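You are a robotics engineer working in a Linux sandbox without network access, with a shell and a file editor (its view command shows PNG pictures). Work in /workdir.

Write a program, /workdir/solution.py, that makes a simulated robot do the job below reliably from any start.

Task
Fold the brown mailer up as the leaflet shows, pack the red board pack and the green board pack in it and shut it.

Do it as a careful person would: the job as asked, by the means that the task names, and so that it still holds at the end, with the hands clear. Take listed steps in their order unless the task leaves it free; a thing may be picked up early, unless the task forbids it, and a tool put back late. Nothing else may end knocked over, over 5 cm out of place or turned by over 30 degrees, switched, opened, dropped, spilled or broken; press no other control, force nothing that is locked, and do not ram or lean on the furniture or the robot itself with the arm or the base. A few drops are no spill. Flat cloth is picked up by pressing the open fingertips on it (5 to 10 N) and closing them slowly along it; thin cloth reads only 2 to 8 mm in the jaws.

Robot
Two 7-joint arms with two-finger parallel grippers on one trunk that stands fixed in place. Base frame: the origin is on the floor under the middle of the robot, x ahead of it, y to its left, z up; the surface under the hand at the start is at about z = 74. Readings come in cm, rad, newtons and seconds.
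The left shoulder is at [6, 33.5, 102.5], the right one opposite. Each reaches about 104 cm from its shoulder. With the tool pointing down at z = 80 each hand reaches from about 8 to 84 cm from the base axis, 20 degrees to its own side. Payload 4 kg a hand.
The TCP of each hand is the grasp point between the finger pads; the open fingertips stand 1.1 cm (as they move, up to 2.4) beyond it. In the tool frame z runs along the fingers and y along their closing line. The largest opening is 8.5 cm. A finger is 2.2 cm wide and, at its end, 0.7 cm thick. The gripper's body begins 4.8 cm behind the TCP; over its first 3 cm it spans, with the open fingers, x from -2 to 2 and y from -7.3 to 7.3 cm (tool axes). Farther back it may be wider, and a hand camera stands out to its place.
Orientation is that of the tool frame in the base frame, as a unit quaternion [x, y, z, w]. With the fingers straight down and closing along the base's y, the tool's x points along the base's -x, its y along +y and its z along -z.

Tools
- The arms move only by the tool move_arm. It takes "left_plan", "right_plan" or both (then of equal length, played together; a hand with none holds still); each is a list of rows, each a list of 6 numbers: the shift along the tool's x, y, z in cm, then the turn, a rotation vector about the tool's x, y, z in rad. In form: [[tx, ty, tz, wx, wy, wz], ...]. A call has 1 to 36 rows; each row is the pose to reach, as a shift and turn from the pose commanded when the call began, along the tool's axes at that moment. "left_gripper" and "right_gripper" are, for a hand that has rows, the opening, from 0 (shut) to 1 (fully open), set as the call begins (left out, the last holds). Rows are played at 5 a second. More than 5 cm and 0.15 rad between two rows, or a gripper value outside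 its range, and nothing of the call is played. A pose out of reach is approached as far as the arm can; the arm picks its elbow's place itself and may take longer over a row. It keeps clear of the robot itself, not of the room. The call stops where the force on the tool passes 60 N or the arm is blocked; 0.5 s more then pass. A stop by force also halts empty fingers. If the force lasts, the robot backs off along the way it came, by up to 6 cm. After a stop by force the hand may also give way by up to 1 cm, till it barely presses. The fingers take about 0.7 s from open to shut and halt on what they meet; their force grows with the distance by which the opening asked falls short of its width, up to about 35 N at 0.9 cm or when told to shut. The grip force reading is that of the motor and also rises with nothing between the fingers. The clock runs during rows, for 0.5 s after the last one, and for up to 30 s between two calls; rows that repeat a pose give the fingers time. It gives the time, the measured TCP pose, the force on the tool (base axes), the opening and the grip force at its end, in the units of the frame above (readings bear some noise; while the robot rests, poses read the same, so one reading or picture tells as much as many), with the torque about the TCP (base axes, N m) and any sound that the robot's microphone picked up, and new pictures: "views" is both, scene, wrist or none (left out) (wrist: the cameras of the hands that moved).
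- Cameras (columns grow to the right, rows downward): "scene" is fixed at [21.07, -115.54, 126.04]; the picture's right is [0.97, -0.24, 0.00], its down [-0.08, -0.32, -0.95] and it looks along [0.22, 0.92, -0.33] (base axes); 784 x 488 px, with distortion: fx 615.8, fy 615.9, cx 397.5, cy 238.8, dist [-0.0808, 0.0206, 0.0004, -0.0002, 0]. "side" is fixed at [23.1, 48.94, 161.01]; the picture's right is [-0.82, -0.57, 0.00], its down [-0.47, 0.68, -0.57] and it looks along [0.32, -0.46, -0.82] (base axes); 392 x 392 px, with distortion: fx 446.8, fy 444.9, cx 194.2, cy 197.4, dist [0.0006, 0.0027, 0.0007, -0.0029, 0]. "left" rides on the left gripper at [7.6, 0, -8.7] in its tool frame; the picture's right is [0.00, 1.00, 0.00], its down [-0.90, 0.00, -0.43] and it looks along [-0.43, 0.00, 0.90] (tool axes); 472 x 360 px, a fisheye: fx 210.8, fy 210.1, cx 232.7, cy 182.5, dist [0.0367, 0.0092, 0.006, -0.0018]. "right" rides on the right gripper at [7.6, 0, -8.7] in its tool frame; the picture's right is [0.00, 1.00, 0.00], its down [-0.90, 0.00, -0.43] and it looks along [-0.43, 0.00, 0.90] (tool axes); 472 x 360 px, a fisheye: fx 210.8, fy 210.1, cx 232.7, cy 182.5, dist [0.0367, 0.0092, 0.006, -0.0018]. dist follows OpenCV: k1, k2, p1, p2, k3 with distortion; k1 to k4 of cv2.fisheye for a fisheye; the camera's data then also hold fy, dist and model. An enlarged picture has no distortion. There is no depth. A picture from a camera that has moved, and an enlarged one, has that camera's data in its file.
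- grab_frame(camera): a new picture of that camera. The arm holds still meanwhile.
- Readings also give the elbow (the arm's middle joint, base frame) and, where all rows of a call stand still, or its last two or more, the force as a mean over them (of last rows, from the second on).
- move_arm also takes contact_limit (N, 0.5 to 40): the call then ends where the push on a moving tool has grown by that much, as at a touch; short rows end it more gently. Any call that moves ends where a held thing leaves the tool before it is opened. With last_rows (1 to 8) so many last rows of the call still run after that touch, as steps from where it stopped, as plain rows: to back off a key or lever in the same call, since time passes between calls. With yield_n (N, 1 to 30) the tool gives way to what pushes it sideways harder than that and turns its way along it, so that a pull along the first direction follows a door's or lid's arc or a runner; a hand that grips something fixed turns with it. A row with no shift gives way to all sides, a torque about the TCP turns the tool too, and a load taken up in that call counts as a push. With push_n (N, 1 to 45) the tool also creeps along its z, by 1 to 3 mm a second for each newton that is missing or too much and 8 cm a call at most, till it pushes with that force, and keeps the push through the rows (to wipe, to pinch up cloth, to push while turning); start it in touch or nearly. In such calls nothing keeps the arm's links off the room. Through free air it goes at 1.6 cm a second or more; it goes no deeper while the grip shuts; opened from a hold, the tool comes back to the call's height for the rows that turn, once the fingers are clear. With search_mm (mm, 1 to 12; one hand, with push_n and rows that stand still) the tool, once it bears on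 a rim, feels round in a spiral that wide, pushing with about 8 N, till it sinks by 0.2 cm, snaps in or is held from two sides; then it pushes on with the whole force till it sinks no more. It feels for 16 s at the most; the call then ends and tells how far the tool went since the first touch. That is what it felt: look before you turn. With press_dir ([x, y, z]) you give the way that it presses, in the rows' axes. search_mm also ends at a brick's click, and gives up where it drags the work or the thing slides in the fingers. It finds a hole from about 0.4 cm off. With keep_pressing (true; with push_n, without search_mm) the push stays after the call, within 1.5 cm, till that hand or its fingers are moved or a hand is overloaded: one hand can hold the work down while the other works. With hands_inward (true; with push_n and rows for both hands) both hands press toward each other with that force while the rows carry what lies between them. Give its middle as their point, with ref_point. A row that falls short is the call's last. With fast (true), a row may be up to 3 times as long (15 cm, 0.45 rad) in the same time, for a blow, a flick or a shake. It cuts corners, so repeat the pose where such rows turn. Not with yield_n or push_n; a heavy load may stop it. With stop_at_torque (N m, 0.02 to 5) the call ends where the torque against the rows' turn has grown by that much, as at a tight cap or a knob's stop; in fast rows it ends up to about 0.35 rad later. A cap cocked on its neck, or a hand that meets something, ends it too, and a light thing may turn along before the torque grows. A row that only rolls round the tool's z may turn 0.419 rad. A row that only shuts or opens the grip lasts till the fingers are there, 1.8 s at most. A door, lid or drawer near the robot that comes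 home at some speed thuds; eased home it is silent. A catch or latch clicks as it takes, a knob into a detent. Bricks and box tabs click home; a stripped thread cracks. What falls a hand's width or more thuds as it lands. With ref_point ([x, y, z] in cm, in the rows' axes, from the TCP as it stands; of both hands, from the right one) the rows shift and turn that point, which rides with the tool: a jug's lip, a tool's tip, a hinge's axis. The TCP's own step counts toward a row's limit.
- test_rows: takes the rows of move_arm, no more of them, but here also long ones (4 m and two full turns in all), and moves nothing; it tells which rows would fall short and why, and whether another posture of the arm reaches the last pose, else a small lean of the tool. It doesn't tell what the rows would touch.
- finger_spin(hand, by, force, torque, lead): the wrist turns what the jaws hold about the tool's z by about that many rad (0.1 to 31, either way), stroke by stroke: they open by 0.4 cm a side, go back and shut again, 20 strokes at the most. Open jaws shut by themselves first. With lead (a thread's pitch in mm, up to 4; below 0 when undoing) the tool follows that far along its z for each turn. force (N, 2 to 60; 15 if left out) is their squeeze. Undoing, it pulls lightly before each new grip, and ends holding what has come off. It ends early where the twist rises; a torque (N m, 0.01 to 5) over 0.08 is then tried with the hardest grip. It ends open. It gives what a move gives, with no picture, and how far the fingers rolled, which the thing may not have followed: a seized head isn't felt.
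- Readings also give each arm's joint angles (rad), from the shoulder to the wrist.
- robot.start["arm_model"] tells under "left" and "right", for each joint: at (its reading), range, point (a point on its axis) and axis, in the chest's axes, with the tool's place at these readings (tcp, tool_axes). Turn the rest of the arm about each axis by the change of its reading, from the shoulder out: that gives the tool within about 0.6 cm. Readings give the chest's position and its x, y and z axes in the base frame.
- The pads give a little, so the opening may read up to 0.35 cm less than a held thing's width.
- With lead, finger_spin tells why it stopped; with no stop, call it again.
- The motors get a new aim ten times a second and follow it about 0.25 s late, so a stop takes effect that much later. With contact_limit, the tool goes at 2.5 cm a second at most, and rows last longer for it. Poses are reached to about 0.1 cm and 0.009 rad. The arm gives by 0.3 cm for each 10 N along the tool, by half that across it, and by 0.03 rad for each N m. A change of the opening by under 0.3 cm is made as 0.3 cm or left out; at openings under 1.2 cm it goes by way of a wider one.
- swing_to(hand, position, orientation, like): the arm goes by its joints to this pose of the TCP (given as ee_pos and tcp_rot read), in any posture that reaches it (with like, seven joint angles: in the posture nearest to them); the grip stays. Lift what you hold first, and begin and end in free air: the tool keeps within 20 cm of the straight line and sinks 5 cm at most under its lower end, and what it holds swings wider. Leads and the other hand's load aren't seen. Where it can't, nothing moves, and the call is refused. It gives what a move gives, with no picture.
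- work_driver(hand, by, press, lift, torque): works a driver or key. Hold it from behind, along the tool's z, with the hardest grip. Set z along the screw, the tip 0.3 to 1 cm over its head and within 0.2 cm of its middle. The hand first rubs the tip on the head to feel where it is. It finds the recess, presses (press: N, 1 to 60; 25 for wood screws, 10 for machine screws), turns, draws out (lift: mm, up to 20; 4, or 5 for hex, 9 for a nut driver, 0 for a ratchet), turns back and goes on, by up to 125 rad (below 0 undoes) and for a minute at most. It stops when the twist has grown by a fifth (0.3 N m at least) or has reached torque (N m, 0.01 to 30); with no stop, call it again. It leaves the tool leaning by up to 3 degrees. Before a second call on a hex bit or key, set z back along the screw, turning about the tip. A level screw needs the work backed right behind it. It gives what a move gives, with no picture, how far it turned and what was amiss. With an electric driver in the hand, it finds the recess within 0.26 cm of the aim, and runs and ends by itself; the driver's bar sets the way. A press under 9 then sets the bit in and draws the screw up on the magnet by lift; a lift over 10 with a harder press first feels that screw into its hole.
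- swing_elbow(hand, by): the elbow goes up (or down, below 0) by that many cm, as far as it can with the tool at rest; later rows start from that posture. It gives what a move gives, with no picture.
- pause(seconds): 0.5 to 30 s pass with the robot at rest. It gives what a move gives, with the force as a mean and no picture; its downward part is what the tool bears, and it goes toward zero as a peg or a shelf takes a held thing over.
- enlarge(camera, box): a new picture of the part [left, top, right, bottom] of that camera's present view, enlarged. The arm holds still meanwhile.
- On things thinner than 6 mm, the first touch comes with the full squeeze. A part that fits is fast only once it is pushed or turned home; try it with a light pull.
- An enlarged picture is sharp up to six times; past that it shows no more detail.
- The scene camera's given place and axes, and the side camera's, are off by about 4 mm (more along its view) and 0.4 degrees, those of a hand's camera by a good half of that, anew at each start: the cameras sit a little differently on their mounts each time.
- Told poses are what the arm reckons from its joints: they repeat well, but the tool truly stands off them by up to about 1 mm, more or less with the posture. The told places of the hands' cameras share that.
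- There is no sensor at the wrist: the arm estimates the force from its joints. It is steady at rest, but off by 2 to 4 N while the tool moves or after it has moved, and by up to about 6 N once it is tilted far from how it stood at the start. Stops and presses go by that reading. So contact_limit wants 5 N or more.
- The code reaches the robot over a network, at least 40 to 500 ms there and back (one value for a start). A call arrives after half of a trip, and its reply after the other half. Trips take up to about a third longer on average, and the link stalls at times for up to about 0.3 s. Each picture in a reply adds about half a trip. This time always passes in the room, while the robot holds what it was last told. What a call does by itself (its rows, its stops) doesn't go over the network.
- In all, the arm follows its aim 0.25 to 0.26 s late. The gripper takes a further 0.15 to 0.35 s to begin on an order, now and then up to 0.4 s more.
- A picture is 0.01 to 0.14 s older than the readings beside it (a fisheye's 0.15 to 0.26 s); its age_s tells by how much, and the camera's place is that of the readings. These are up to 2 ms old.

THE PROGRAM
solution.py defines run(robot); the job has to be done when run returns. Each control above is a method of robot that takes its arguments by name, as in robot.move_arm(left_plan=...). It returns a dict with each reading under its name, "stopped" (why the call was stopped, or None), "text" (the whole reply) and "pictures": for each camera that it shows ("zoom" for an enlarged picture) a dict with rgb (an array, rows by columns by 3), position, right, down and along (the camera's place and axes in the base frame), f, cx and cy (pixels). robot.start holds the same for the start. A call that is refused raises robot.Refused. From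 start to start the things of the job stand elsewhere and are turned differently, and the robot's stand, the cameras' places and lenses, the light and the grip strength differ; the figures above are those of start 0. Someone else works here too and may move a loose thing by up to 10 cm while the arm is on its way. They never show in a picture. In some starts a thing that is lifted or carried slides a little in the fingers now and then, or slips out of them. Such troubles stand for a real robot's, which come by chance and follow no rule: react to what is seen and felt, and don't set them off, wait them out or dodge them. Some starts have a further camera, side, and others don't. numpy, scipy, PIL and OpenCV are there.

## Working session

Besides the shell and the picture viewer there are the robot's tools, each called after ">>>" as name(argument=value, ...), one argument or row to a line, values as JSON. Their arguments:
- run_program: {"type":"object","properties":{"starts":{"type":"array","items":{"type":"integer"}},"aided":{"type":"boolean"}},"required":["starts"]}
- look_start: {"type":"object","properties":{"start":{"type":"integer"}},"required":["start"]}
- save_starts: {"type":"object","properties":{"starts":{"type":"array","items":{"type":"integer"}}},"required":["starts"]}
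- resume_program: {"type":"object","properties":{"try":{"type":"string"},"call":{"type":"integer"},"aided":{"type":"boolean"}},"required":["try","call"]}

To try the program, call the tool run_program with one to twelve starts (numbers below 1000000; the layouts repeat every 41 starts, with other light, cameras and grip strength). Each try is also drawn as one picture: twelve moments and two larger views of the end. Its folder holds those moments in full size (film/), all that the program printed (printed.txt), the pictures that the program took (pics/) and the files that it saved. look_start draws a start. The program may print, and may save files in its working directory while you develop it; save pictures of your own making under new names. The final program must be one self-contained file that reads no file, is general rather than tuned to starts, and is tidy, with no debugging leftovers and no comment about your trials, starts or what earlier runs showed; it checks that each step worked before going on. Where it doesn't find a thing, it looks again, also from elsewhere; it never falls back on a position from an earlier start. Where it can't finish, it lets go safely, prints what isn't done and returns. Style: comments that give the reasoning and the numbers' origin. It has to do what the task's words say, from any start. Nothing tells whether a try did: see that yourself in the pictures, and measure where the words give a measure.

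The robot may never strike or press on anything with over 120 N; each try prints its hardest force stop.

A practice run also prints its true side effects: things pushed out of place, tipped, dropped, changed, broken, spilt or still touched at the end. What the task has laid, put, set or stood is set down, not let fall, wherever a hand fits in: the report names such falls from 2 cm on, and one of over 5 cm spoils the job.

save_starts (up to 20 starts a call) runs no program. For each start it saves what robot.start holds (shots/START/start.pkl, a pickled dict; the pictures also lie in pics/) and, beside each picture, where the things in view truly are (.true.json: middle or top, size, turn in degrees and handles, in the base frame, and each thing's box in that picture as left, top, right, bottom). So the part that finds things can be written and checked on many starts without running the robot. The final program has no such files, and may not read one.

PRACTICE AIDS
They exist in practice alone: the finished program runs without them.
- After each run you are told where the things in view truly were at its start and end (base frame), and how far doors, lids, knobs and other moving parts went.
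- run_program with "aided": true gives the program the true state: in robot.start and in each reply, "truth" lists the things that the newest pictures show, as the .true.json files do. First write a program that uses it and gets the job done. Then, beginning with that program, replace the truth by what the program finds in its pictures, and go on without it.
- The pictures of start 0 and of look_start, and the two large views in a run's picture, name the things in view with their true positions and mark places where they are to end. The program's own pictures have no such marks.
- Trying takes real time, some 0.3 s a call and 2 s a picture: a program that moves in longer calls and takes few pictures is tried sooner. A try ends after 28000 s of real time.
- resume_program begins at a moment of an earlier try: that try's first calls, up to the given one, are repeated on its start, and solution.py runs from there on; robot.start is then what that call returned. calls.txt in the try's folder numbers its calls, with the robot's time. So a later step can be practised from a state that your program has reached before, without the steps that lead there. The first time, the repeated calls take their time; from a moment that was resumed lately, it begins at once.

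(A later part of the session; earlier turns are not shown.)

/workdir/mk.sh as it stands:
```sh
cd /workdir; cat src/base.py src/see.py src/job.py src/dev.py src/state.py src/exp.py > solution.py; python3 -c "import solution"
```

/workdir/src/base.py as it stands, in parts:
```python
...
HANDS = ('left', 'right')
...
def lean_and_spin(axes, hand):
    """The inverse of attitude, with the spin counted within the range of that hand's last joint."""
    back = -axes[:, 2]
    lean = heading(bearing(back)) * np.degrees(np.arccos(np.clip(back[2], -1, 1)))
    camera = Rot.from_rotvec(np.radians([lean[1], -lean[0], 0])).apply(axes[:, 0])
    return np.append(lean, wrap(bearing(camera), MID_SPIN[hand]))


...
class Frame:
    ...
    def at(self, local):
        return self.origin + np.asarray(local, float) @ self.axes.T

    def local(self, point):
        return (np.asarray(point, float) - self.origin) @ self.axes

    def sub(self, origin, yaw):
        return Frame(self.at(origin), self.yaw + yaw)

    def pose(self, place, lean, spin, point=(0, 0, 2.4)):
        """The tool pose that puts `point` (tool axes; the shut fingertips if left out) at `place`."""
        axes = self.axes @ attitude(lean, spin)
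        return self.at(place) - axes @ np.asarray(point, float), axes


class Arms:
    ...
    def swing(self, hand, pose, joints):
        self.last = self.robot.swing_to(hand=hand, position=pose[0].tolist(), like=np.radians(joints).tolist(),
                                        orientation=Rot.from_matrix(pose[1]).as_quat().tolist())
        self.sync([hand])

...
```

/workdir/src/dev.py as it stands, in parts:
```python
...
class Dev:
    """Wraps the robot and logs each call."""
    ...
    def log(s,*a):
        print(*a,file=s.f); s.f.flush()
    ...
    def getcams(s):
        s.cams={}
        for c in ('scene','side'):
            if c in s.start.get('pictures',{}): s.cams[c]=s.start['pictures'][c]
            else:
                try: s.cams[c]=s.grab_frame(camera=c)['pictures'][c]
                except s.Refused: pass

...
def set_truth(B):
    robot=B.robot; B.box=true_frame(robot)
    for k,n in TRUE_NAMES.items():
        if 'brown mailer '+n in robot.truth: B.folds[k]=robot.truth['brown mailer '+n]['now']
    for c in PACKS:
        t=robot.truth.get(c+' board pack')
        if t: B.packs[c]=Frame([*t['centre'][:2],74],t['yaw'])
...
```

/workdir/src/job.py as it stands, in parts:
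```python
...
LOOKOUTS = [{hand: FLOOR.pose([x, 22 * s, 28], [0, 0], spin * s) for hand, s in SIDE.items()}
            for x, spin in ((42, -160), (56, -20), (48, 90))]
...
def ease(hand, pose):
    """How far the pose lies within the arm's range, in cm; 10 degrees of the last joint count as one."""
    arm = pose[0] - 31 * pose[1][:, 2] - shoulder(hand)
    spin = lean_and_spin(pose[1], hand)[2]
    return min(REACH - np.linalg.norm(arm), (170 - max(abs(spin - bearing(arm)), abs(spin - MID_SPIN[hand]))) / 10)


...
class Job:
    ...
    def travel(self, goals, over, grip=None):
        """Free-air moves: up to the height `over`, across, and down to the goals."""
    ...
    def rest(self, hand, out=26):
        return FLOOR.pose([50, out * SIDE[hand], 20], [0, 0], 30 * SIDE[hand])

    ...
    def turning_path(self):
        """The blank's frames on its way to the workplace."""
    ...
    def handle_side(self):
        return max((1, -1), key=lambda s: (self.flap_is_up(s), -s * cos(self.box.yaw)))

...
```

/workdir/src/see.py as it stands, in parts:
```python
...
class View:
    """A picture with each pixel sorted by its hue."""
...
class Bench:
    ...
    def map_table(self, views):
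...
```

View /workdir/start0/pics/000_scene.png

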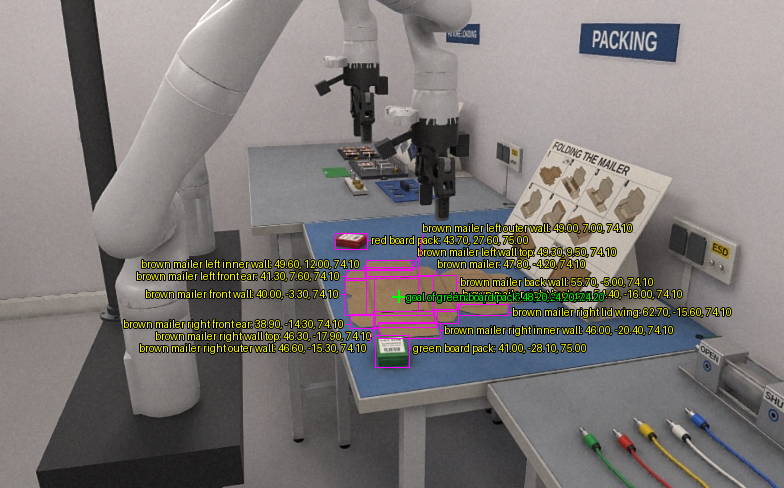

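```bash
cd /workdir && cp src/exp.py src/exp_whole.py && cat > src/exp.py <<'E'
def run(robot):
    robot=Dev(robot); robot.getcams()
    J=Job(robot); B=J.bench; A=J.arms
    set_truth(B); B.map_table([View(k,c) for k,c in robot.start['pictures'].items()])
    for hand in sorted(HANDS, key=lambda h: abs(A.pose[h][0][1])):
        A.swing(hand, LOOKOUTS[0][hand], [10, 12, -10, 95, 3, 74, 140])
    J.travel({h: J.rest(h, 40) for h in HANDS}, 20)
    box=B.box; frames=J.turning_path()
    import time
    for side in (J.handle_side(),):
      crease=box.sub([14.01*side,0,0],90-90*side)
      for hand in HANDS:
        for spin in (0,180):
          for gs in (90,-90):
            p, axes = crease.pose([0.75, 0, 2.3], [22, 0], gs)
            path=[(f.at(box.local(p)), f.axes @ box.axes.T @ axes) for f in frames]
            keys=[crease.pose([6.5,0,8],[0,0],spin),crease.pose([5,0,0],[0,0],spin),crease.pose([7,0,2],[34,0],gs)]+path[::3]
            rows=A.rows({hand:keys},100,1.2)[hand][:36]
            p0,r0=A.pose[hand]
            plan=[[float(x) for x in list(r0.T @ (p - p0)) + list(Rot.from_matrix(r0.T @ r).as_rotvec())] for p,r in rows]
            t=time.time()
            try:
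                r=robot._r.test_rows(**{hand+'_plan':plan})
                robot.log(hand,spin,gs,len(rows),[round(lean_and_spin(k[1],hand)[2]) for k in (keys[0],keys[2],keys[-1])],[round(float(ease(hand,k)),1) for k in (keys[1],keys[2],keys[-1])],{k:v for k,v in r.items() if k!='truth'},round(time.time()-t,1))
            except robot.Refused as e: robot.log(hand,spin,gs,'refused',e)
    robot.log(robot.pause(seconds=0.5)['time_s'],A.last['time_s'])
E
./mk.sh
```

```text
bash: ./mk.sh: Permission denied
```

>>> run_program(
  starts=[2,6],
  aided=true,
)

```text
start 2: the program ran to its end; ended at 158 s after 86 calls; force stops 0; side effects: none; picture: runs/042_start2/film.png
truly, at the start (base frame, cm): brown mailer middle [44.7, 13.1, 74.1], turned 21.0 degrees; red board pack middle [55.1, 44.5, 75.0], turned -110.0 degrees; brown mailer inside top [44.5, 13.4, 74.2], turned 21.0 degrees; green board pack middle [52.7, -15.8, 75.0], turned 47.0 degrees; brown mailer left front ear middle [37.2, 1.9, 74.1], turned to -0.0 degrees (shut 90.0, open 0.0); brown mailer left outer wall middle [34.2, 9.1, 74.1], turned to -0.0 degrees (shut 90.0, open 0.0); brown mailer left wall top middle [31.8, 8.2, 74.1], turned to 0.0 degrees (shut 90.0, open 0.0); brown mailer left inner wall middle [29.4, 7.3, 74.1], turned to 0.0 degrees (shut 90.0, open 0.0); brown mailer front wall middle [47.5, 5.7, 74.1], turned to 0.0 degrees (shut 90.0, open 0.0); brown mailer left back ear middle [31.6, 16.4, 74.1], turned to 0.0 degrees (shut 90.0, open 0.0); brown mailer right lid wing middle [48.1, 31.5, 74.1], turned to 0.0 degrees (shut 90.0, open 0.0); brown mailer tuck flap middle [36.5, 34.9, 74.1], turned to -0.0 degrees (shut 90.0, open 0.0); brown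 mailer lid middle [39.1, 27.8, 74.1], turned to -0.0 degrees (shut 90.0, open 0.0); brown mailer back wall middle [41.9, 20.5, 74.1], turned to -0.0 degrees (shut 90.0, open 0.0); brown mailer right front ear middle [57.8, 9.7, 74.1], turned to -0.0 degrees (shut 90.0, open 0.0); brown mailer right back ear middle [52.2, 24.2, 74.1], turned to 0.0 degrees (shut 90.0, open 0.0)
truly, at the end (base frame, cm): brown mailer middle [44.7, 13.1, 74.1], turned 21.0 degrees; red board pack middle [55.1, 44.5, 75.0], turned -110.0 degrees; brown mailer inside top [44.6, 13.4, 74.2], turned 21.0 degrees; green board pack middle [60.5, -22.1, 75.0], turned 47.0 degrees; brown mailer right back ear middle [52.3, 24.3, 74.1], turned to -0.0 degrees (shut 90.0, open 0.0); brown mailer right lid wing middle [48.1, 31.5, 74.1], turned to 0.0 degrees (shut 90.0, open 0.0); brown mailer back wall middle [41.9, 20.5, 74.1], turned to 0.0 degrees (shut 90.0, open 0.0); brown mailer right outer wall middle [55.2, 17.0, 74.1], turned to 0.0 degrees (shut 90.0, open 0.0); brown mailer lid middle [39.1, 27.8, 74.1], turned to -0.0 degrees (shut 90.0, open 0.0); brown mailer right wall top middle [57.6, 17.9, 74.1], turned to -0.0 degrees (shut 90.0, open 0.0); brown mailer right inner wall middle [60.0, 18.8, 74.1], turned to -0.0 degrees (shut 90.0, open 0.0); brown mailer tuck flap middle [36.5, 34.9, 74.1], turned to 0.0 degrees (shut 90.0, open 0.0); brown mailer right front ear middle [57.8, 9.7, 74.1], turned to -0.0 degrees (shut 90.0, open 0.0); brown mailer left lid wing middle [30.0, 24.6, 74.1], turned to 0.1 degrees (shut 90.0, open 0.0); brown mailer front wall middle [47.5, 5.7, 74.1], turned to 0.0 degrees (shut 90.0, open 0.0); brown mailer left back ear middle [31.7, 16.4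, 74.1], turned to 0.1 degrees (shut 90.0, open 0.0)
truly, parts that move: brown mailer left front ear turns from 90 (shut) to 0 (open) degrees: -0 at the start, -0 to 0.1 on the way, 0.1 at the end; brown mailer left outer wall turns from 90 (shut) to 0 (open) degrees: -0 at the start, -0 to 0.1 on the way, 0 at the end; brown mailer left wall top turns from 90 (shut) to 0 (open) degrees: 0 at the start, 0 to 17.5 on the way, 3.4 at the end; brown mailer left inner wall turns from 90 (shut) to 0 (open) degrees: 0 at the start, -0.3 to 42.6 on the way, 16.8 at the end; brown mailer front wall turns from 90 (shut) to 0 (open) degrees: 0 at the start, 0 to 0 on the way, 0 at the end; brown mailer left back ear turns from 90 (shut) to 0 (open) degrees: 0 at the start, 0 to 0.1 on the way, 0.1 at the end; brown mailer right lid wing turns from 90 (shut) to 0 (open) degrees: 0 at the start, 0 to 0 on the way, 0 at the end; brown mailer tuck flap turns from 90 (shut) to 0 (open) degrees: -0 at the start, -0 to -0 on the way, 0 at the end

start 6: the program ran to its end; ended at 121 s after 70 calls; force stops 0; side effects: none; picture: runs/042_start6/film.png
truly, at the start (base frame, cm): brown mailer middle [58.7, 3.6, 74.1], turned -169.0 degrees; red board pack middle [64.1, 26.3, 75.0], turned -66.0 degrees; brown mailer inside top [58.8, 3.2, 74.2], turned -169.0 degrees; green board pack middle [66.8, -28.7, 75.0], turned -40.0 degrees; brown mailer right lid wing middle [52.2, -14.0, 74.1], turned to 0.0 degrees (shut 90.0, open 0.0); brown mailer front wall middle [57.2, 11.3, 74.1], turned to 0.0 degrees (shut 90.0, open 0.0); brown mailer right front ear middle [46.4, 9.1, 74.1], turned to -0.0 degrees (shut 90.0, open 0.0); brown mailer tuck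 flap middle [63.1, -19.3, 74.1], turned to -0.0 degrees (shut 90.0, open 0.0); brown mailer lid middle [61.7, -11.9, 74.1], turned to -0.0 degrees (shut 90.0, open 0.0); brown mailer right back ear middle [49.4, -6.2, 74.1], turned to 0.0 degrees (shut 90.0, open 0.0); brown mailer right outer wall middle [47.7, 1.4, 74.1], turned to -0.0 degrees (shut 90.0, open 0.0); brown mailer left front ear middle [68.0, 13.3, 74.1], turned to -0.0 degrees (shut 90.0, open 0.0); brown mailer right wall top middle [45.2, 0.9, 74.1], turned to -0.0 degrees (shut 90.0, open 0.0); brown mailer right inner wall middle [42.7, 0.5, 74.1], turned to -0.0 degrees (shut 90.0, open 0.0); brown mailer back wall middle [60.2, -4.2, 74.1], turned to -0.0 degrees (shut 90.0, open 0.0); brown mailer left outer wall middle [69.7, 5.7, 74.1], turned to -0.0 degrees (shut 90.0, open 0.0)
truly, at the end (base frame, cm): brown mailer middle [58.8, 3.6, 74.1], turned -169.0 degrees; red board pack middle [64.1, 26.3, 75.0], turned -66.0 degrees; brown mailer inside top [58.8, 3.2, 74.2], turned -169.0 degrees; green board pack middle [66.8, -28.7, 75.0], turned -40.0 degrees; brown mailer right lid wing middle [52.3, -14.0, 74.1], turned to 0.0 degrees (shut 90.0, open 0.0); brown mailer tuck flap middle [63.2, -19.3, 74.1], turned to -0.0 degrees (shut 90.0, open 0.0); brown mailer front wall middle [57.3, 11.4, 74.1], turned to 0.0 degrees (shut 90.0, open 0.0); brown mailer right front ear middle [46.5, 9.2, 74.1], turned to 0.1 degrees (shut 90.0, open 0.0); brown mailer lid middle [61.8, -11.9, 74.1], turned to -0.0 degrees (shut 90.0, open 0.0); brown mailer right back ear middle [49.4, -6.2, 74.1], turned to 0.1 degrees (shut 90.0, open 0.0); brown mailer left front ear middle [68.1, 13.3, 74.1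], turned to -0.0 degrees (shut 90.0, open 0.0); brown mailer back wall middle [60.3, -4.2, 74.1], turned to 0.0 degrees (shut 90.0, open 0.0); brown mailer right outer wall middle [47.8, 1.5, 74.1], turned to 0.0 degrees (shut 90.0, open 0.0); brown mailer right wall top middle [45.2, 1.0, 74.1], turned to 0.3 degrees (shut 90.0, open 0.0); brown mailer right inner wall middle [42.9, 0.5, 74.9], turned to 20.5 degrees (shut 90.0, open 0.0); brown mailer left lid wing middle [71.3, -10.3, 74.1], turned to -0.0 degrees (shut 90.0, open 0.0)
truly, parts that move: brown mailer right lid wing turns from 90 (shut) to 0 (open) degrees: 0 at the start, 0 to 0 on the way, 0 at the end; brown mailer front wall turns from 90 (shut) to 0 (open) degrees: 0 at the start, 0 to 0 on the way, 0 at the end; brown mailer right front ear turns from 90 (shut) to 0 (open) degrees: -0 at the start, -0 to 0.1 on the way, 0.1 at the end; brown mailer tuck flap turns from 90 (shut) to 0 (open) degrees: -0 at the start, -0 to -0 on the way, -0 at the end; brown mailer lid turns from 90 (shut) to 0 (open) degrees: -0 at the start, -0 to -0 on the way, -0 at the end; brown mailer right back ear turns from 90 (shut) to 0 (open) degrees: 0 at the start, 0 to 0.1 on the way, 0.1 at the end; brown mailer right outer wall turns from 90 (shut) to 0 (open) degrees: -0 at the start, -0.1 to -0 on the way, 0 at the end; brown mailer left front ear turns from 90 (shut) to 0 (open) degrees: -0 at the start, -0 to -0 on the way, -0 at the end
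```

```bash
cd /workdir && for s in 2 6; do tail -9 runs/042_start$s/log.txt | cut -c1-700; echo; done
```

```text
79 move turning L[39.0,10.9,79.7] f[0,0,-1] o0.82 R[23.0,4.8,90.3] f[-1,0,1] o4.79 | [44.7,13.1,74.1] y21 t0 F0 B0 L-0 lbe0 lfe0 rbe-0 rfe-0 lo0 lt3 li17 ro0 lw0
80 move turning L[39.0,10.9,84.7] f[0,2,-1] o0.82 R[23.0,4.8,90.3] f[-1,1,1] o4.79 | [44.7,13.1,74.1] y21 t0 F0 B0 L-0 lbe0 lfe0 rbe-0 rfe-0 lo0 lt3 li17 ro0 lw0
81 move look L[38.9,29.4,97.6] f[0,1,0] o0.82 R[32.0,-16.5,98.5] f[0,0,0] o4.79 | [44.7,13.1,74.1] y21 t0 B0 L-0 T0 lbe0 lfe0 rbe-0 lo0 lt3 ro0 rt-0 lw0 rw0
82 move look L[49.8,15.5,98.6] f[-1,2,0] o8.47 R[50.0,-2.6,99.4] f[-1,0,1] o8.47 | [44.7,13.1,74.1] y21 t0 F0 B0 L-0 lbe0 lfe0 rbe-0 rfe-0 lo0 ro0 rt-0 ri-0 rw0
pack red [54.73, 44.45, 245.67] 0.73
pack green [60.41, -22.01, 49.18] 0.78
SEEN 84 q0.98 [-0.1, -0.13] 0.0 wing+:10/0 inner-:30/17
85 move look L[50.0,26.0,96.4] f[0,1,0] o8.47 R[49.9,-26.0,96.5] f[0,1,1] o8.47 | [44.7,13.1,74.1] y21 t0 F0 B0 L-0 T0 lbe0 rbe-0 rfe-0 ro0 rt-0 ri-0 lw0 rw0
TROUBLE end turning

63 move turning L[39.1,-0.2,84.1] f[0,0,-1] o4.81 R[52.9,1.4,79.5] f[0,1,0] o0.79 | [58.8,3.6,74.1] y-169 t0 F0 B0 L-0 lbe-0 lfe-0 rbe0 rfe0 lo0 ro0 rt0 ri20 rw0
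64 move turning L[39.1,-0.2,84.1] f[-1,1,0] o4.81 R[52.8,1.4,84.5] f[1,2,0] o0.79 | [58.8,3.6,74.1] y-169 t0 F0 B0 L-0 lbe-0 lfe-0 rbe0 rfe0 lo0 ro0 rt0 ri20 rw0
65 move look L[39.2,24.9,98.3] f[1,0,0] o4.81 R[52.7,-21.1,97.5] f[0,1,0] o0.79 | [58.8,3.6,74.1] y-169 t0 F0 B0 L-0 T-0 lbe-0 rbe0 rfe0 ro0 rt0 ri20 lw-0 rw0
66 move look L[60.5,10.9,99.1] f[0,1,0] o8.48 R[60.2,-7.3,98.4] f[1,3,0] o8.51 | [58.8,3.6,74.1] y-169 t0 F0 B0 L-0 T-0 lbe-0 lfe-0 rbe0 lo0 lt-0 ro0 lw-0 rw0
pack red [63.78, 26.55, 115.65] 0.81
pack green [66.61, -28.58, 140.03] 0.62
SEEN 68 q0.99 [-0.11, 0.06] 0.2 
69 move look L[50.0,26.0,96.6] f[0,-2,0] o8.48 R[50.0,-26.0,96.4] f[-2,4,0] o8.51 | [58.8,3.6,74.1] y-169 t0 F0 B0 L-0 T-0 lfe-0 rbe0 rfe0 ro0 rt0 ri20 lw-0 rw0
TROUBLE end turning
```

```bash
cd /workdir && chmod +x mk.sh && cat mk.sh && ./mk.sh && tail -5 solution.py | cut -c1-100
```

```text
cd /workdir; cat src/base.py src/see.py src/job.py src/dev.py src/state.py src/exp.py > solution.py; python3 -c "import solution"
            try:
                r=robot._r.test_rows(**{hand+'_plan':plan})
                robot.log(hand,spin,gs,len(rows),[round(lean_and_spin(k[1],hand)[2]) for k in (keys[
            except robot.Refused as e: robot.log(hand,spin,gs,'refused',e)
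    robot.log(robot.pause(seconds=0.5)['time_s'],A.last['time_s'])
```

>>> run_program(
  starts=[2,6],
  aided=true,
)

```text
start 2: the program ran to its end; ended at 26 s after 13 calls; force stops 0; side effects: none; picture: runs/043_start2/film.png
truly, at the start (base frame, cm): brown mailer middle [44.7, 13.1, 74.1], turned 21.0 degrees; red board pack middle [55.1, 44.5, 75.0], turned -110.0 degrees; brown mailer inside top [44.5, 13.4, 74.2], turned 21.0 degrees; green board pack middle [52.7, -15.8, 75.0], turned 47.0 degrees; brown mailer left front ear middle [37.2, 1.9, 74.1], turned to -0.0 degrees (shut 90.0, open 0.0); brown mailer left outer wall middle [34.2, 9.1, 74.1], turned to -0.0 degrees (shut 90.0, open 0.0); brown mailer left wall top middle [31.8, 8.2, 74.1], turned to 0.0 degrees (shut 90.0, open 0.0); brown mailer left inner wall middle [29.4, 7.3, 74.1], turned to 0.0 degrees (shut 90.0, open 0.0); brown mailer front wall middle [47.5, 5.7, 74.1], turned to 0.0 degrees (shut 90.0, open 0.0); brown mailer left back ear middle [31.6, 16.4, 74.1], turned to 0.0 degrees (shut 90.0, open 0.0); brown mailer right lid wing middle [48.1, 31.5, 74.1], turned to 0.0 degrees (shut 90.0, open 0.0); brown mailer tuck flap middle [36.5, 34.9, 74.1], turned to -0.0 degrees (shut 90.0, open 0.0); brown mailer lid middle [39.1, 27.8, 74.1], turned to -0.0 degrees (shut 90.0, open 0.0); brown mailer back wall middle [41.9, 20.5, 74.1], turned to -0.0 degrees (shut 90.0, open 0.0); brown mailer right front ear middle [57.8, 9.7, 74.1], turned to -0.0 degrees (shut 90.0, open 0.0); brown mailer right back ear middle [52.2, 24.2, 74.1], turned to 0.0 degrees (shut 90.0, open 0.0)
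truly, at the end (base frame, cm): brown mailer middle [44.7, 13.1, 74.1], turned 21.0 degrees; red board pack middle [55.1, 44.5, 75.0], turned -110.0 degrees; brown mailer inside top [44.5, 13.4, 74.2], turned 21.0 degrees; green board pack middle [52.7, -15.8, 75.0], turned 47.0 degrees; brown mailer right lid wing middle [48.1, 31.5, 74.1], turned to 0.0 degrees (shut 90.0, open 0.0); green hose plug middle [56.2, -51.6, 74.7], turned 0.0 degrees; brown mailer tuck flap middle [36.5, 34.9, 74.1], turned to -0.0 degrees (shut 90.0, open 0.0); brown mailer right back ear middle [52.2, 24.2, 74.1], turned to 0.0 degrees (shut 90.0, open 0.0); red hose plug middle [60.4, -53.1, 74.7], turned 0.0 degrees; brown mailer lid middle [39.1, 27.8, 74.1], turned to -0.0 degrees (shut 90.0, open 0.0); yellow hose plug middle [64.6, -51.6, 74.7], turned 0.0 degrees; brown mailer back wall middle [41.9, 20.5, 74.1], turned to -0.0 degrees (shut 90.0, open 0.0); white hose plug middle [68.8, -53.1, 74.7], turned 0.0 degrees; brown mailer right wall top middle [57.6, 17.9, 74.1], turned to 0.0 degrees (shut 90.0, open 0.0); brown mailer right inner wall middle [60.0, 18.8, 74.1], turned to 0.0 degrees (shut 90.0, open 0.0); brown mailer right outer wall middle [55.2, 17.0, 74.1], turned to -0.0 degrees (shut 90.0, open 0.0)
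truly, parts that move: brown mailer left front ear turns from 90 (shut) to 0 (open) degrees: -0 at the start, -0 to -0 on the way, -0 at the end; brown mailer left outer wall turns from 90 (shut) to 0 (open) degrees: -0 at the start, -0 to -0 on the way, -0 at the end; brown mailer left wall top turns from 90 (shut) to 0 (open) degrees: 0 at the start, 0 to 0 on the way, 0 at the end; brown mailer left inner wall turns from 90 (shut) to 0 (open) degrees: 0 at the start, 0 to 0 on the way, 0 at the end; brown mailer front wall turns from 90 (shut) to 0 (open) degrees: 0 at the start, 0 to 0 on the way, 0 at the end; brown mailer left back ear turns from 90 (shut) to 0 (open) degrees: 0 at the start, 0 to 0 on the way, 0 at the end; brown mailer right lid wing turns from 90 (shut) to 0 (open) degrees: 0 at the start, 0 to 0 on the way, 0 at the end; brown mailer tuck flap turns from 90 (shut) to 0 (open) degrees: -0 at the start, -0 to -0 on the way, -0 at the end

start 6: the program ran to its end; ended at 14 s after 13 calls; force stops 0; side effects: none; picture: runs/043_start6/film.png
truly, at the start (base frame, cm): brown mailer middle [58.7, 3.6, 74.1], turned -169.0 degrees; red board pack middle [64.1, 26.3, 75.0], turned -66.0 degrees; brown mailer inside top [58.8, 3.2, 74.2], turned -169.0 degrees; green board pack middle [66.8, -28.7, 75.0], turned -40.0 degrees; brown mailer right lid wing middle [52.2, -14.0, 74.1], turned to 0.0 degrees (shut 90.0, open 0.0); brown mailer front wall middle [57.2, 11.3, 74.1], turned to 0.0 degrees (shut 90.0, open 0.0); brown mailer right front ear middle [46.4, 9.1, 74.1], turned to -0.0 degrees (shut 90.0, open 0.0); brown mailer tuck flap middle [63.1, -19.3, 74.1], turned to -0.0 degrees (shut 90.0, open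 0.0); brown mailer lid middle [61.7, -11.9, 74.1], turned to -0.0 degrees (shut 90.0, open 0.0); brown mailer right back ear middle [49.4, -6.2, 74.1], turned to 0.0 degrees (shut 90.0, open 0.0); brown mailer right outer wall middle [47.7, 1.4, 74.1], turned to -0.0 degrees (shut 90.0, open 0.0); brown mailer left front ear middle [68.0, 13.3, 74.1], turned to -0.0 degrees (shut 90.0, open 0.0); brown mailer right wall top middle [45.2, 0.9, 74.1], turned to -0.0 degrees (shut 90.0, open 0.0); brown mailer right inner wall middle [42.7, 0.5, 74.1], turned to -0.0 degrees (shut 90.0, open 0.0); brown mailer back wall middle [60.2, -4.2, 74.1], turned to -0.0 degrees (shut 90.0, open 0.0); brown mailer left outer wall middle [69.7, 5.7, 74.1], turned to -0.0 degrees (shut 90.0, open 0.0)
truly, at the end (base frame, cm): brown mailer middle [58.7, 3.6, 74.1], turned -169.0 degrees; red board pack middle [64.1, 26.3, 75.0], turned -66.0 degrees; brown mailer inside top [58.8, 3.2, 74.2], turned -169.0 degrees; green board pack middle [66.8, -28.7, 75.0], turned -40.0 degrees; brown mailer tuck flap middle [63.1, -19.3, 74.1], turned to -0.0 degrees (shut 90.0, open 0.0); brown mailer right lid wing middle [52.2, -14.0, 74.1], turned to 0.0 degrees (shut 90.0, open 0.0); brown mailer front wall middle [57.2, 11.3, 74.1], turned to 0.0 degrees (shut 90.0, open 0.0); green hose plug middle [71.2, -61.6, 74.7], turned 0.0 degrees; brown mailer lid middle [61.7, -11.9, 74.1], turned to -0.0 degrees (shut 90.0, open 0.0); brown mailer right front ear middle [46.4, 9.1, 74.1], turned to -0.0 degrees (shut 90.0, open 0.0); brown mailer left front ear middle [68.0, 13.3, 74.1], turned to -0.0 degrees (shut 90.0, open 0.0); brown mailer right back ear middle [49.4, -6.2, 74.1], turned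 to 0.0 degrees (shut 90.0, open 0.0); red hose plug middle [75.4, -63.1, 74.7], turned 0.0 degrees; yellow hose plug middle [79.6, -61.6, 74.7], turned 0.0 degrees; brown mailer left lid wing middle [71.3, -10.3, 74.1], turned to 0.0 degrees (shut 90.0, open 0.0); brown mailer back wall middle [60.2, -4.2, 74.1], turned to -0.0 degrees (shut 90.0, open 0.0)
truly, parts that move: brown mailer right lid wing turns from 90 (shut) to 0 (open) degrees: 0 at the start, 0 to 0 on the way, 0 at the end; brown mailer front wall turns from 90 (shut) to 0 (open) degrees: 0 at the start, 0 to 0 on the way, 0 at the end; brown mailer right front ear turns from 90 (shut) to 0 (open) degrees: -0 at the start, -0 to -0 on the way, -0 at the end; brown mailer tuck flap turns from 90 (shut) to 0 (open) degrees: -0 at the start, -0 to -0 on the way, -0 at the end; brown mailer lid turns from 90 (shut) to 0 (open) degrees: -0 at the start, -0 to -0 on the way, -0 at the end; brown mailer right back ear turns from 90 (shut) to 0 (open) degrees: 0 at the start, 0 to 0 on the way, 0 at the end; brown mailer right outer wall turns from 90 (shut) to 0 (open) degrees: -0 at the start, -0 to -0 on the way, -0 at the end; brown mailer left front ear turns from 90 (shut) to 0 (open) degrees: -0 at the start, -0 to -0 on the way, -0 at the end
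```

```bash
cd /workdir && for s in 2 6; do tail -11 runs/043_start$s/log.txt | cut -c1-800; echo; done
```

```text
4 move  L[50.1,40.0,96.5] f[0,-1,0] o8.53 R[50.1,-40.0,96.4] f[0,1,0] o8.53 | [44.7,13.1,74.1] y21 t0 B-0 L-0 T-0 rbe0 ro-0 rt0 ri0 rw0
left 0 90 13 [-159, -69, -14] [4.1, 13.1, -0.4] {'stopped': None, 'text': "left hand would fall short: row 5, 6, 7, 8, 9, 10, 11 (row 5: the arm would meet the robot's body; short by 0.7 cm and 2.025 rad; another posture of the arm reaches the last pose)", 'left hand would fall short': "row 5, 6, 7, 8, 9, 10, 11 (row 5: the arm would meet the robot's body; short by 0.7 cm and 2.025 rad; another posture of the arm reaches the last pose)", 'pictures': {}} 6.7
left 0 -90 19 [-159, 111, -194] [4.1, -2.8, -0.4] {'stopped': None, 'text': "left hand would fall short: row 6, 7, 8, 9, 10, 11, 12, 13, 14, 15, 16, 19 (row 6: the arm would meet the robot's body; short by 0.8 cm and 1.012 rad; another posture of the arm reaches the last pose)", 'left hand would fall short': "row 6, 7, 8, 9, 10, 11, 12, 13, 14, 15, 16, 19 (row 6: the arm would meet the robot's body; short by 0.8 cm and 1.012 rad; another posture of the arm reaches the last pose)", 'pictures': {}} 13.0
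left 180 90 11 [21, -69, -14] [9.7, 13.1, -0.4] {'stopped': None, 'text': 'every row is in reach', 'every row is in reach': '', 'pictures': {}} 1.0
left 180 -90 15 [21, 111, -194] [9.7, -2.8, -0.4] {'stopped': None, 'text': "left hand would fall short: row 4, 5, 9, 10, 15 (row 4: the arm would meet the robot's body; short by 1.2 cm and 0.541 rad; another posture of the arm reaches the last pose)", 'left hand would fall short': "row 4, 5, 9, 10, 15 (row 4: the arm would meet the robot's body; short by 1.2 cm and 0.541 rad; another posture of the arm reaches the last pose)", 'pictures': {}} 3.1
right 0 90 16 [201, -69, -14] [-0.1, 1.4, 12.6] {'stopped': None, 'text': "right hand would fall short: row 4, 5, 8, 9, 10, 14 (row 4: the arm would meet the robot's body; short by 0.4 cm and 0.14 rad; another posture of the arm reaches the last pose)", 'right hand would fall short': "row 4, 5, 8, 9, 10, 14 (row 4: the arm would meet the robot's body; short by 0.4 cm and 0.14 rad; another posture of the arm reaches the last pose)", 'pictures': {}} 2.9
right 0 -90 14 [201, 111, 166] [-0.1, 8.9, 1.3] {'stopped': None, 'text': "right hand would fall short: row 4, 5, 6, 7 (row 4: the arm would meet the robot's body; short by 0.4 cm and 0.14 rad; another posture of the arm reaches the last pose)", 'right hand would fall short': "row 4, 5, 6, 7 (row 4: the arm would meet the robot's body; short by 0.4 cm and 0.14 rad; another posture of the arm reaches the last pose)", 'pictures': {}} 2.8
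right 180 90 11 [21, -69, -14] [12.8, 1.4, 12.6] {'stopped': None, 'text': "right hand would fall short: row 4, 5 (row 4: the arm would meet the robot's body; short by 1.1 cm and 0.506 rad; another posture of the arm reaches the last pose)", 'right hand would fall short': "row 4, 5 (row 4: the arm would meet the robot's body; short by 1.1 cm and 0.506 rad; another posture of the arm reaches the last pose)", 'pictures': {}} 1.0
right 180 -90 11 [21, 111, 166] [12.8, 8.9, 1.3] {'stopped': None, 'text': 'every row is in reach', 'every row is in reach': '', 'pictures': {}} 1.4
5 paus  L[50.1,40.0,96.5] f[0,-1,0] o8.53 R[50.1,-40.0,96.4] f[0,1,0] o8.53 | [44.7,13.1,74.1] y21 t0 B-0 L-0 T-0 rbe0 ro-0 rt0 ri0 rw0
25.6 24.0

4 move  L[50.0,40.0,96.4] f[0,0,1] o8.51 R[50.1,-40.0,96.4] f[1,2,0] o8.51 | [58.7,3.6,74.1] y-169 t0 F0 B-0 L-0 T-0 lfe-0 rbe0 rfe-0 lw0 rw0
left 0 90 15 [-169, -79, -173] [3.1, 12.1, 0.4] {'stopped': None, 'text': "left hand would fall short: row 6, 13 (row 6: the arm would meet the robot's body; short by 1.1 cm and 0.524 rad; another posture of the arm reaches the last pose)", 'left hand would fall short': "row 6, 13 (row 6: the arm would meet the robot's body; short by 1.1 cm and 0.524 rad; another posture of the arm reaches the last pose)", 'pictures': {}} 3.5
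left 0 -90 17 [-169, 101, 7] [3.1, -0.1, 13.3] {'stopped': None, 'text': "left hand would fall short: row 7, 8 (row 7: the arm would meet the robot's body; short by 0.1 cm and 0.14 rad; another posture of the arm reaches the last pose)", 'left hand would fall short': "row 7, 8 (row 7: the arm would meet the robot's body; short by 0.1 cm and 0.14 rad; another posture of the arm reaches the last pose)", 'pictures': {}} 3.6
left 180 90 13 [11, -79, -173] [11.4, 12.1, 0.4] {'stopped': None, 'text': 'every row is in reach', 'every row is in reach': '', 'pictures': {}} 1.1
left 180 -90 13 [11, 101, 7] [11.4, -0.1, 13.3] {'stopped': None, 'text': "left hand would fall short: row 4 (row 4: the arm would meet the robot's body; short by 0.3 cm and 0.14 rad; another posture of the arm reaches the last pose)", 'left hand would fall short': "row 4 (row 4: the arm would meet the robot's body; short by 0.3 cm and 0.14 rad; another posture of the arm reaches the last pose)", 'pictures': {}} 1.2
right 0 90 22 [191, -79, 187] [0.9, 2.6, -5.2] {'stopped': None, 'text': 'right hand would fall short: row 21, 22 (row 21: joint 7 at its end (1 is at the shoulder); short by 0.1 cm and 0.209 rad; no clear posture reaches the last pose from here; it does with the tool turned by [0.209, -0.157, 0.07] rad about the base axes)', 'right hand would fall short': 'row 21, 22 (row 21: joint 7 at its end (1 is at the shoulder); short by 0.1 cm and 0.209 rad; no clear posture reaches the last pose from here; it does with the tool turned by [0.209, -0.157, 0.07] rad about the base axes)', 'pictures': {}} 5.4
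right 0 -90 16 [191, 101, 7] [0.9, 9.9, -5.2] {'stopped': None, 'text': 'right hand would fall short: row 16 (row 16: joint 4 at its end (1 is at the shoulder); short by 1.4 cm and 0.192 rad; no clear posture reaches the last pose from here; it does with the tool turned by [0.209, -0.157, 0.07] rad about the base axes)', 'right hand would fall short': 'row 16 (row 16: joint 4 at its end (1 is at the shoulder); short by 1.4 cm and 0.192 rad; no clear posture reaches the last pose from here; it does with the tool turned by [0.209, -0.157, 0.07] rad about the base axes)', 'pictures': {}} 2.5
right 180 90 17 [11, -79, 187] [13.7, 2.6, -5.2] {'stopped': None, 'text': 'right hand would fall short: row 16, 17 (row 16: joint 7 at its end (1 is at the shoulder); short by 0.1 cm and 0.209 rad; no clear posture reaches the last pose from here; it does with the tool turned by [0.209, -0.157, 0.07] rad about the base axes)', 'right hand would fall short': 'row 16, 17 (row 16: joint 7 at its end (1 is at the shoulder); short by 0.1 cm and 0.209 rad; no clear posture reaches the last pose from here; it does with the tool turned by [0.209, -0.157, 0.07] rad about the base axes)', 'pictures': {}} 2.2
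right 180 -90 13 [11, 101, 7] [13.7, 9.9, -5.2] {'stopped': None, 'text': 'right hand would fall short: row 13 (row 13: joint 4 at its end (1 is at the shoulder); short by 1.5 cm and 0.209 rad; no clear posture reaches the last pose from here; it does with the tool turned by [0.209, -0.157, 0.07] rad about the base axes)', 'right hand would fall short': 'row 13 (row 13: joint 4 at its end (1 is at the shoulder); short by 1.5 cm and 0.209 rad; no clear posture reaches the last pose from here; it does with the tool turned by [0.209, -0.157, 0.07] rad about the base axes)', 'pictures': {}} 1.0
5 paus  L[50.0,40.0,96.4] f[0,0,0] o8.51 R[50.0,-40.0,96.4] f[1,2,0] o8.51 | [58.7,3.6,74.1] y-169 t0 F0 B-0 L-0 T-0 lfe-0 rbe0 rfe-0 lw0 rw0
14.1 12.1
```

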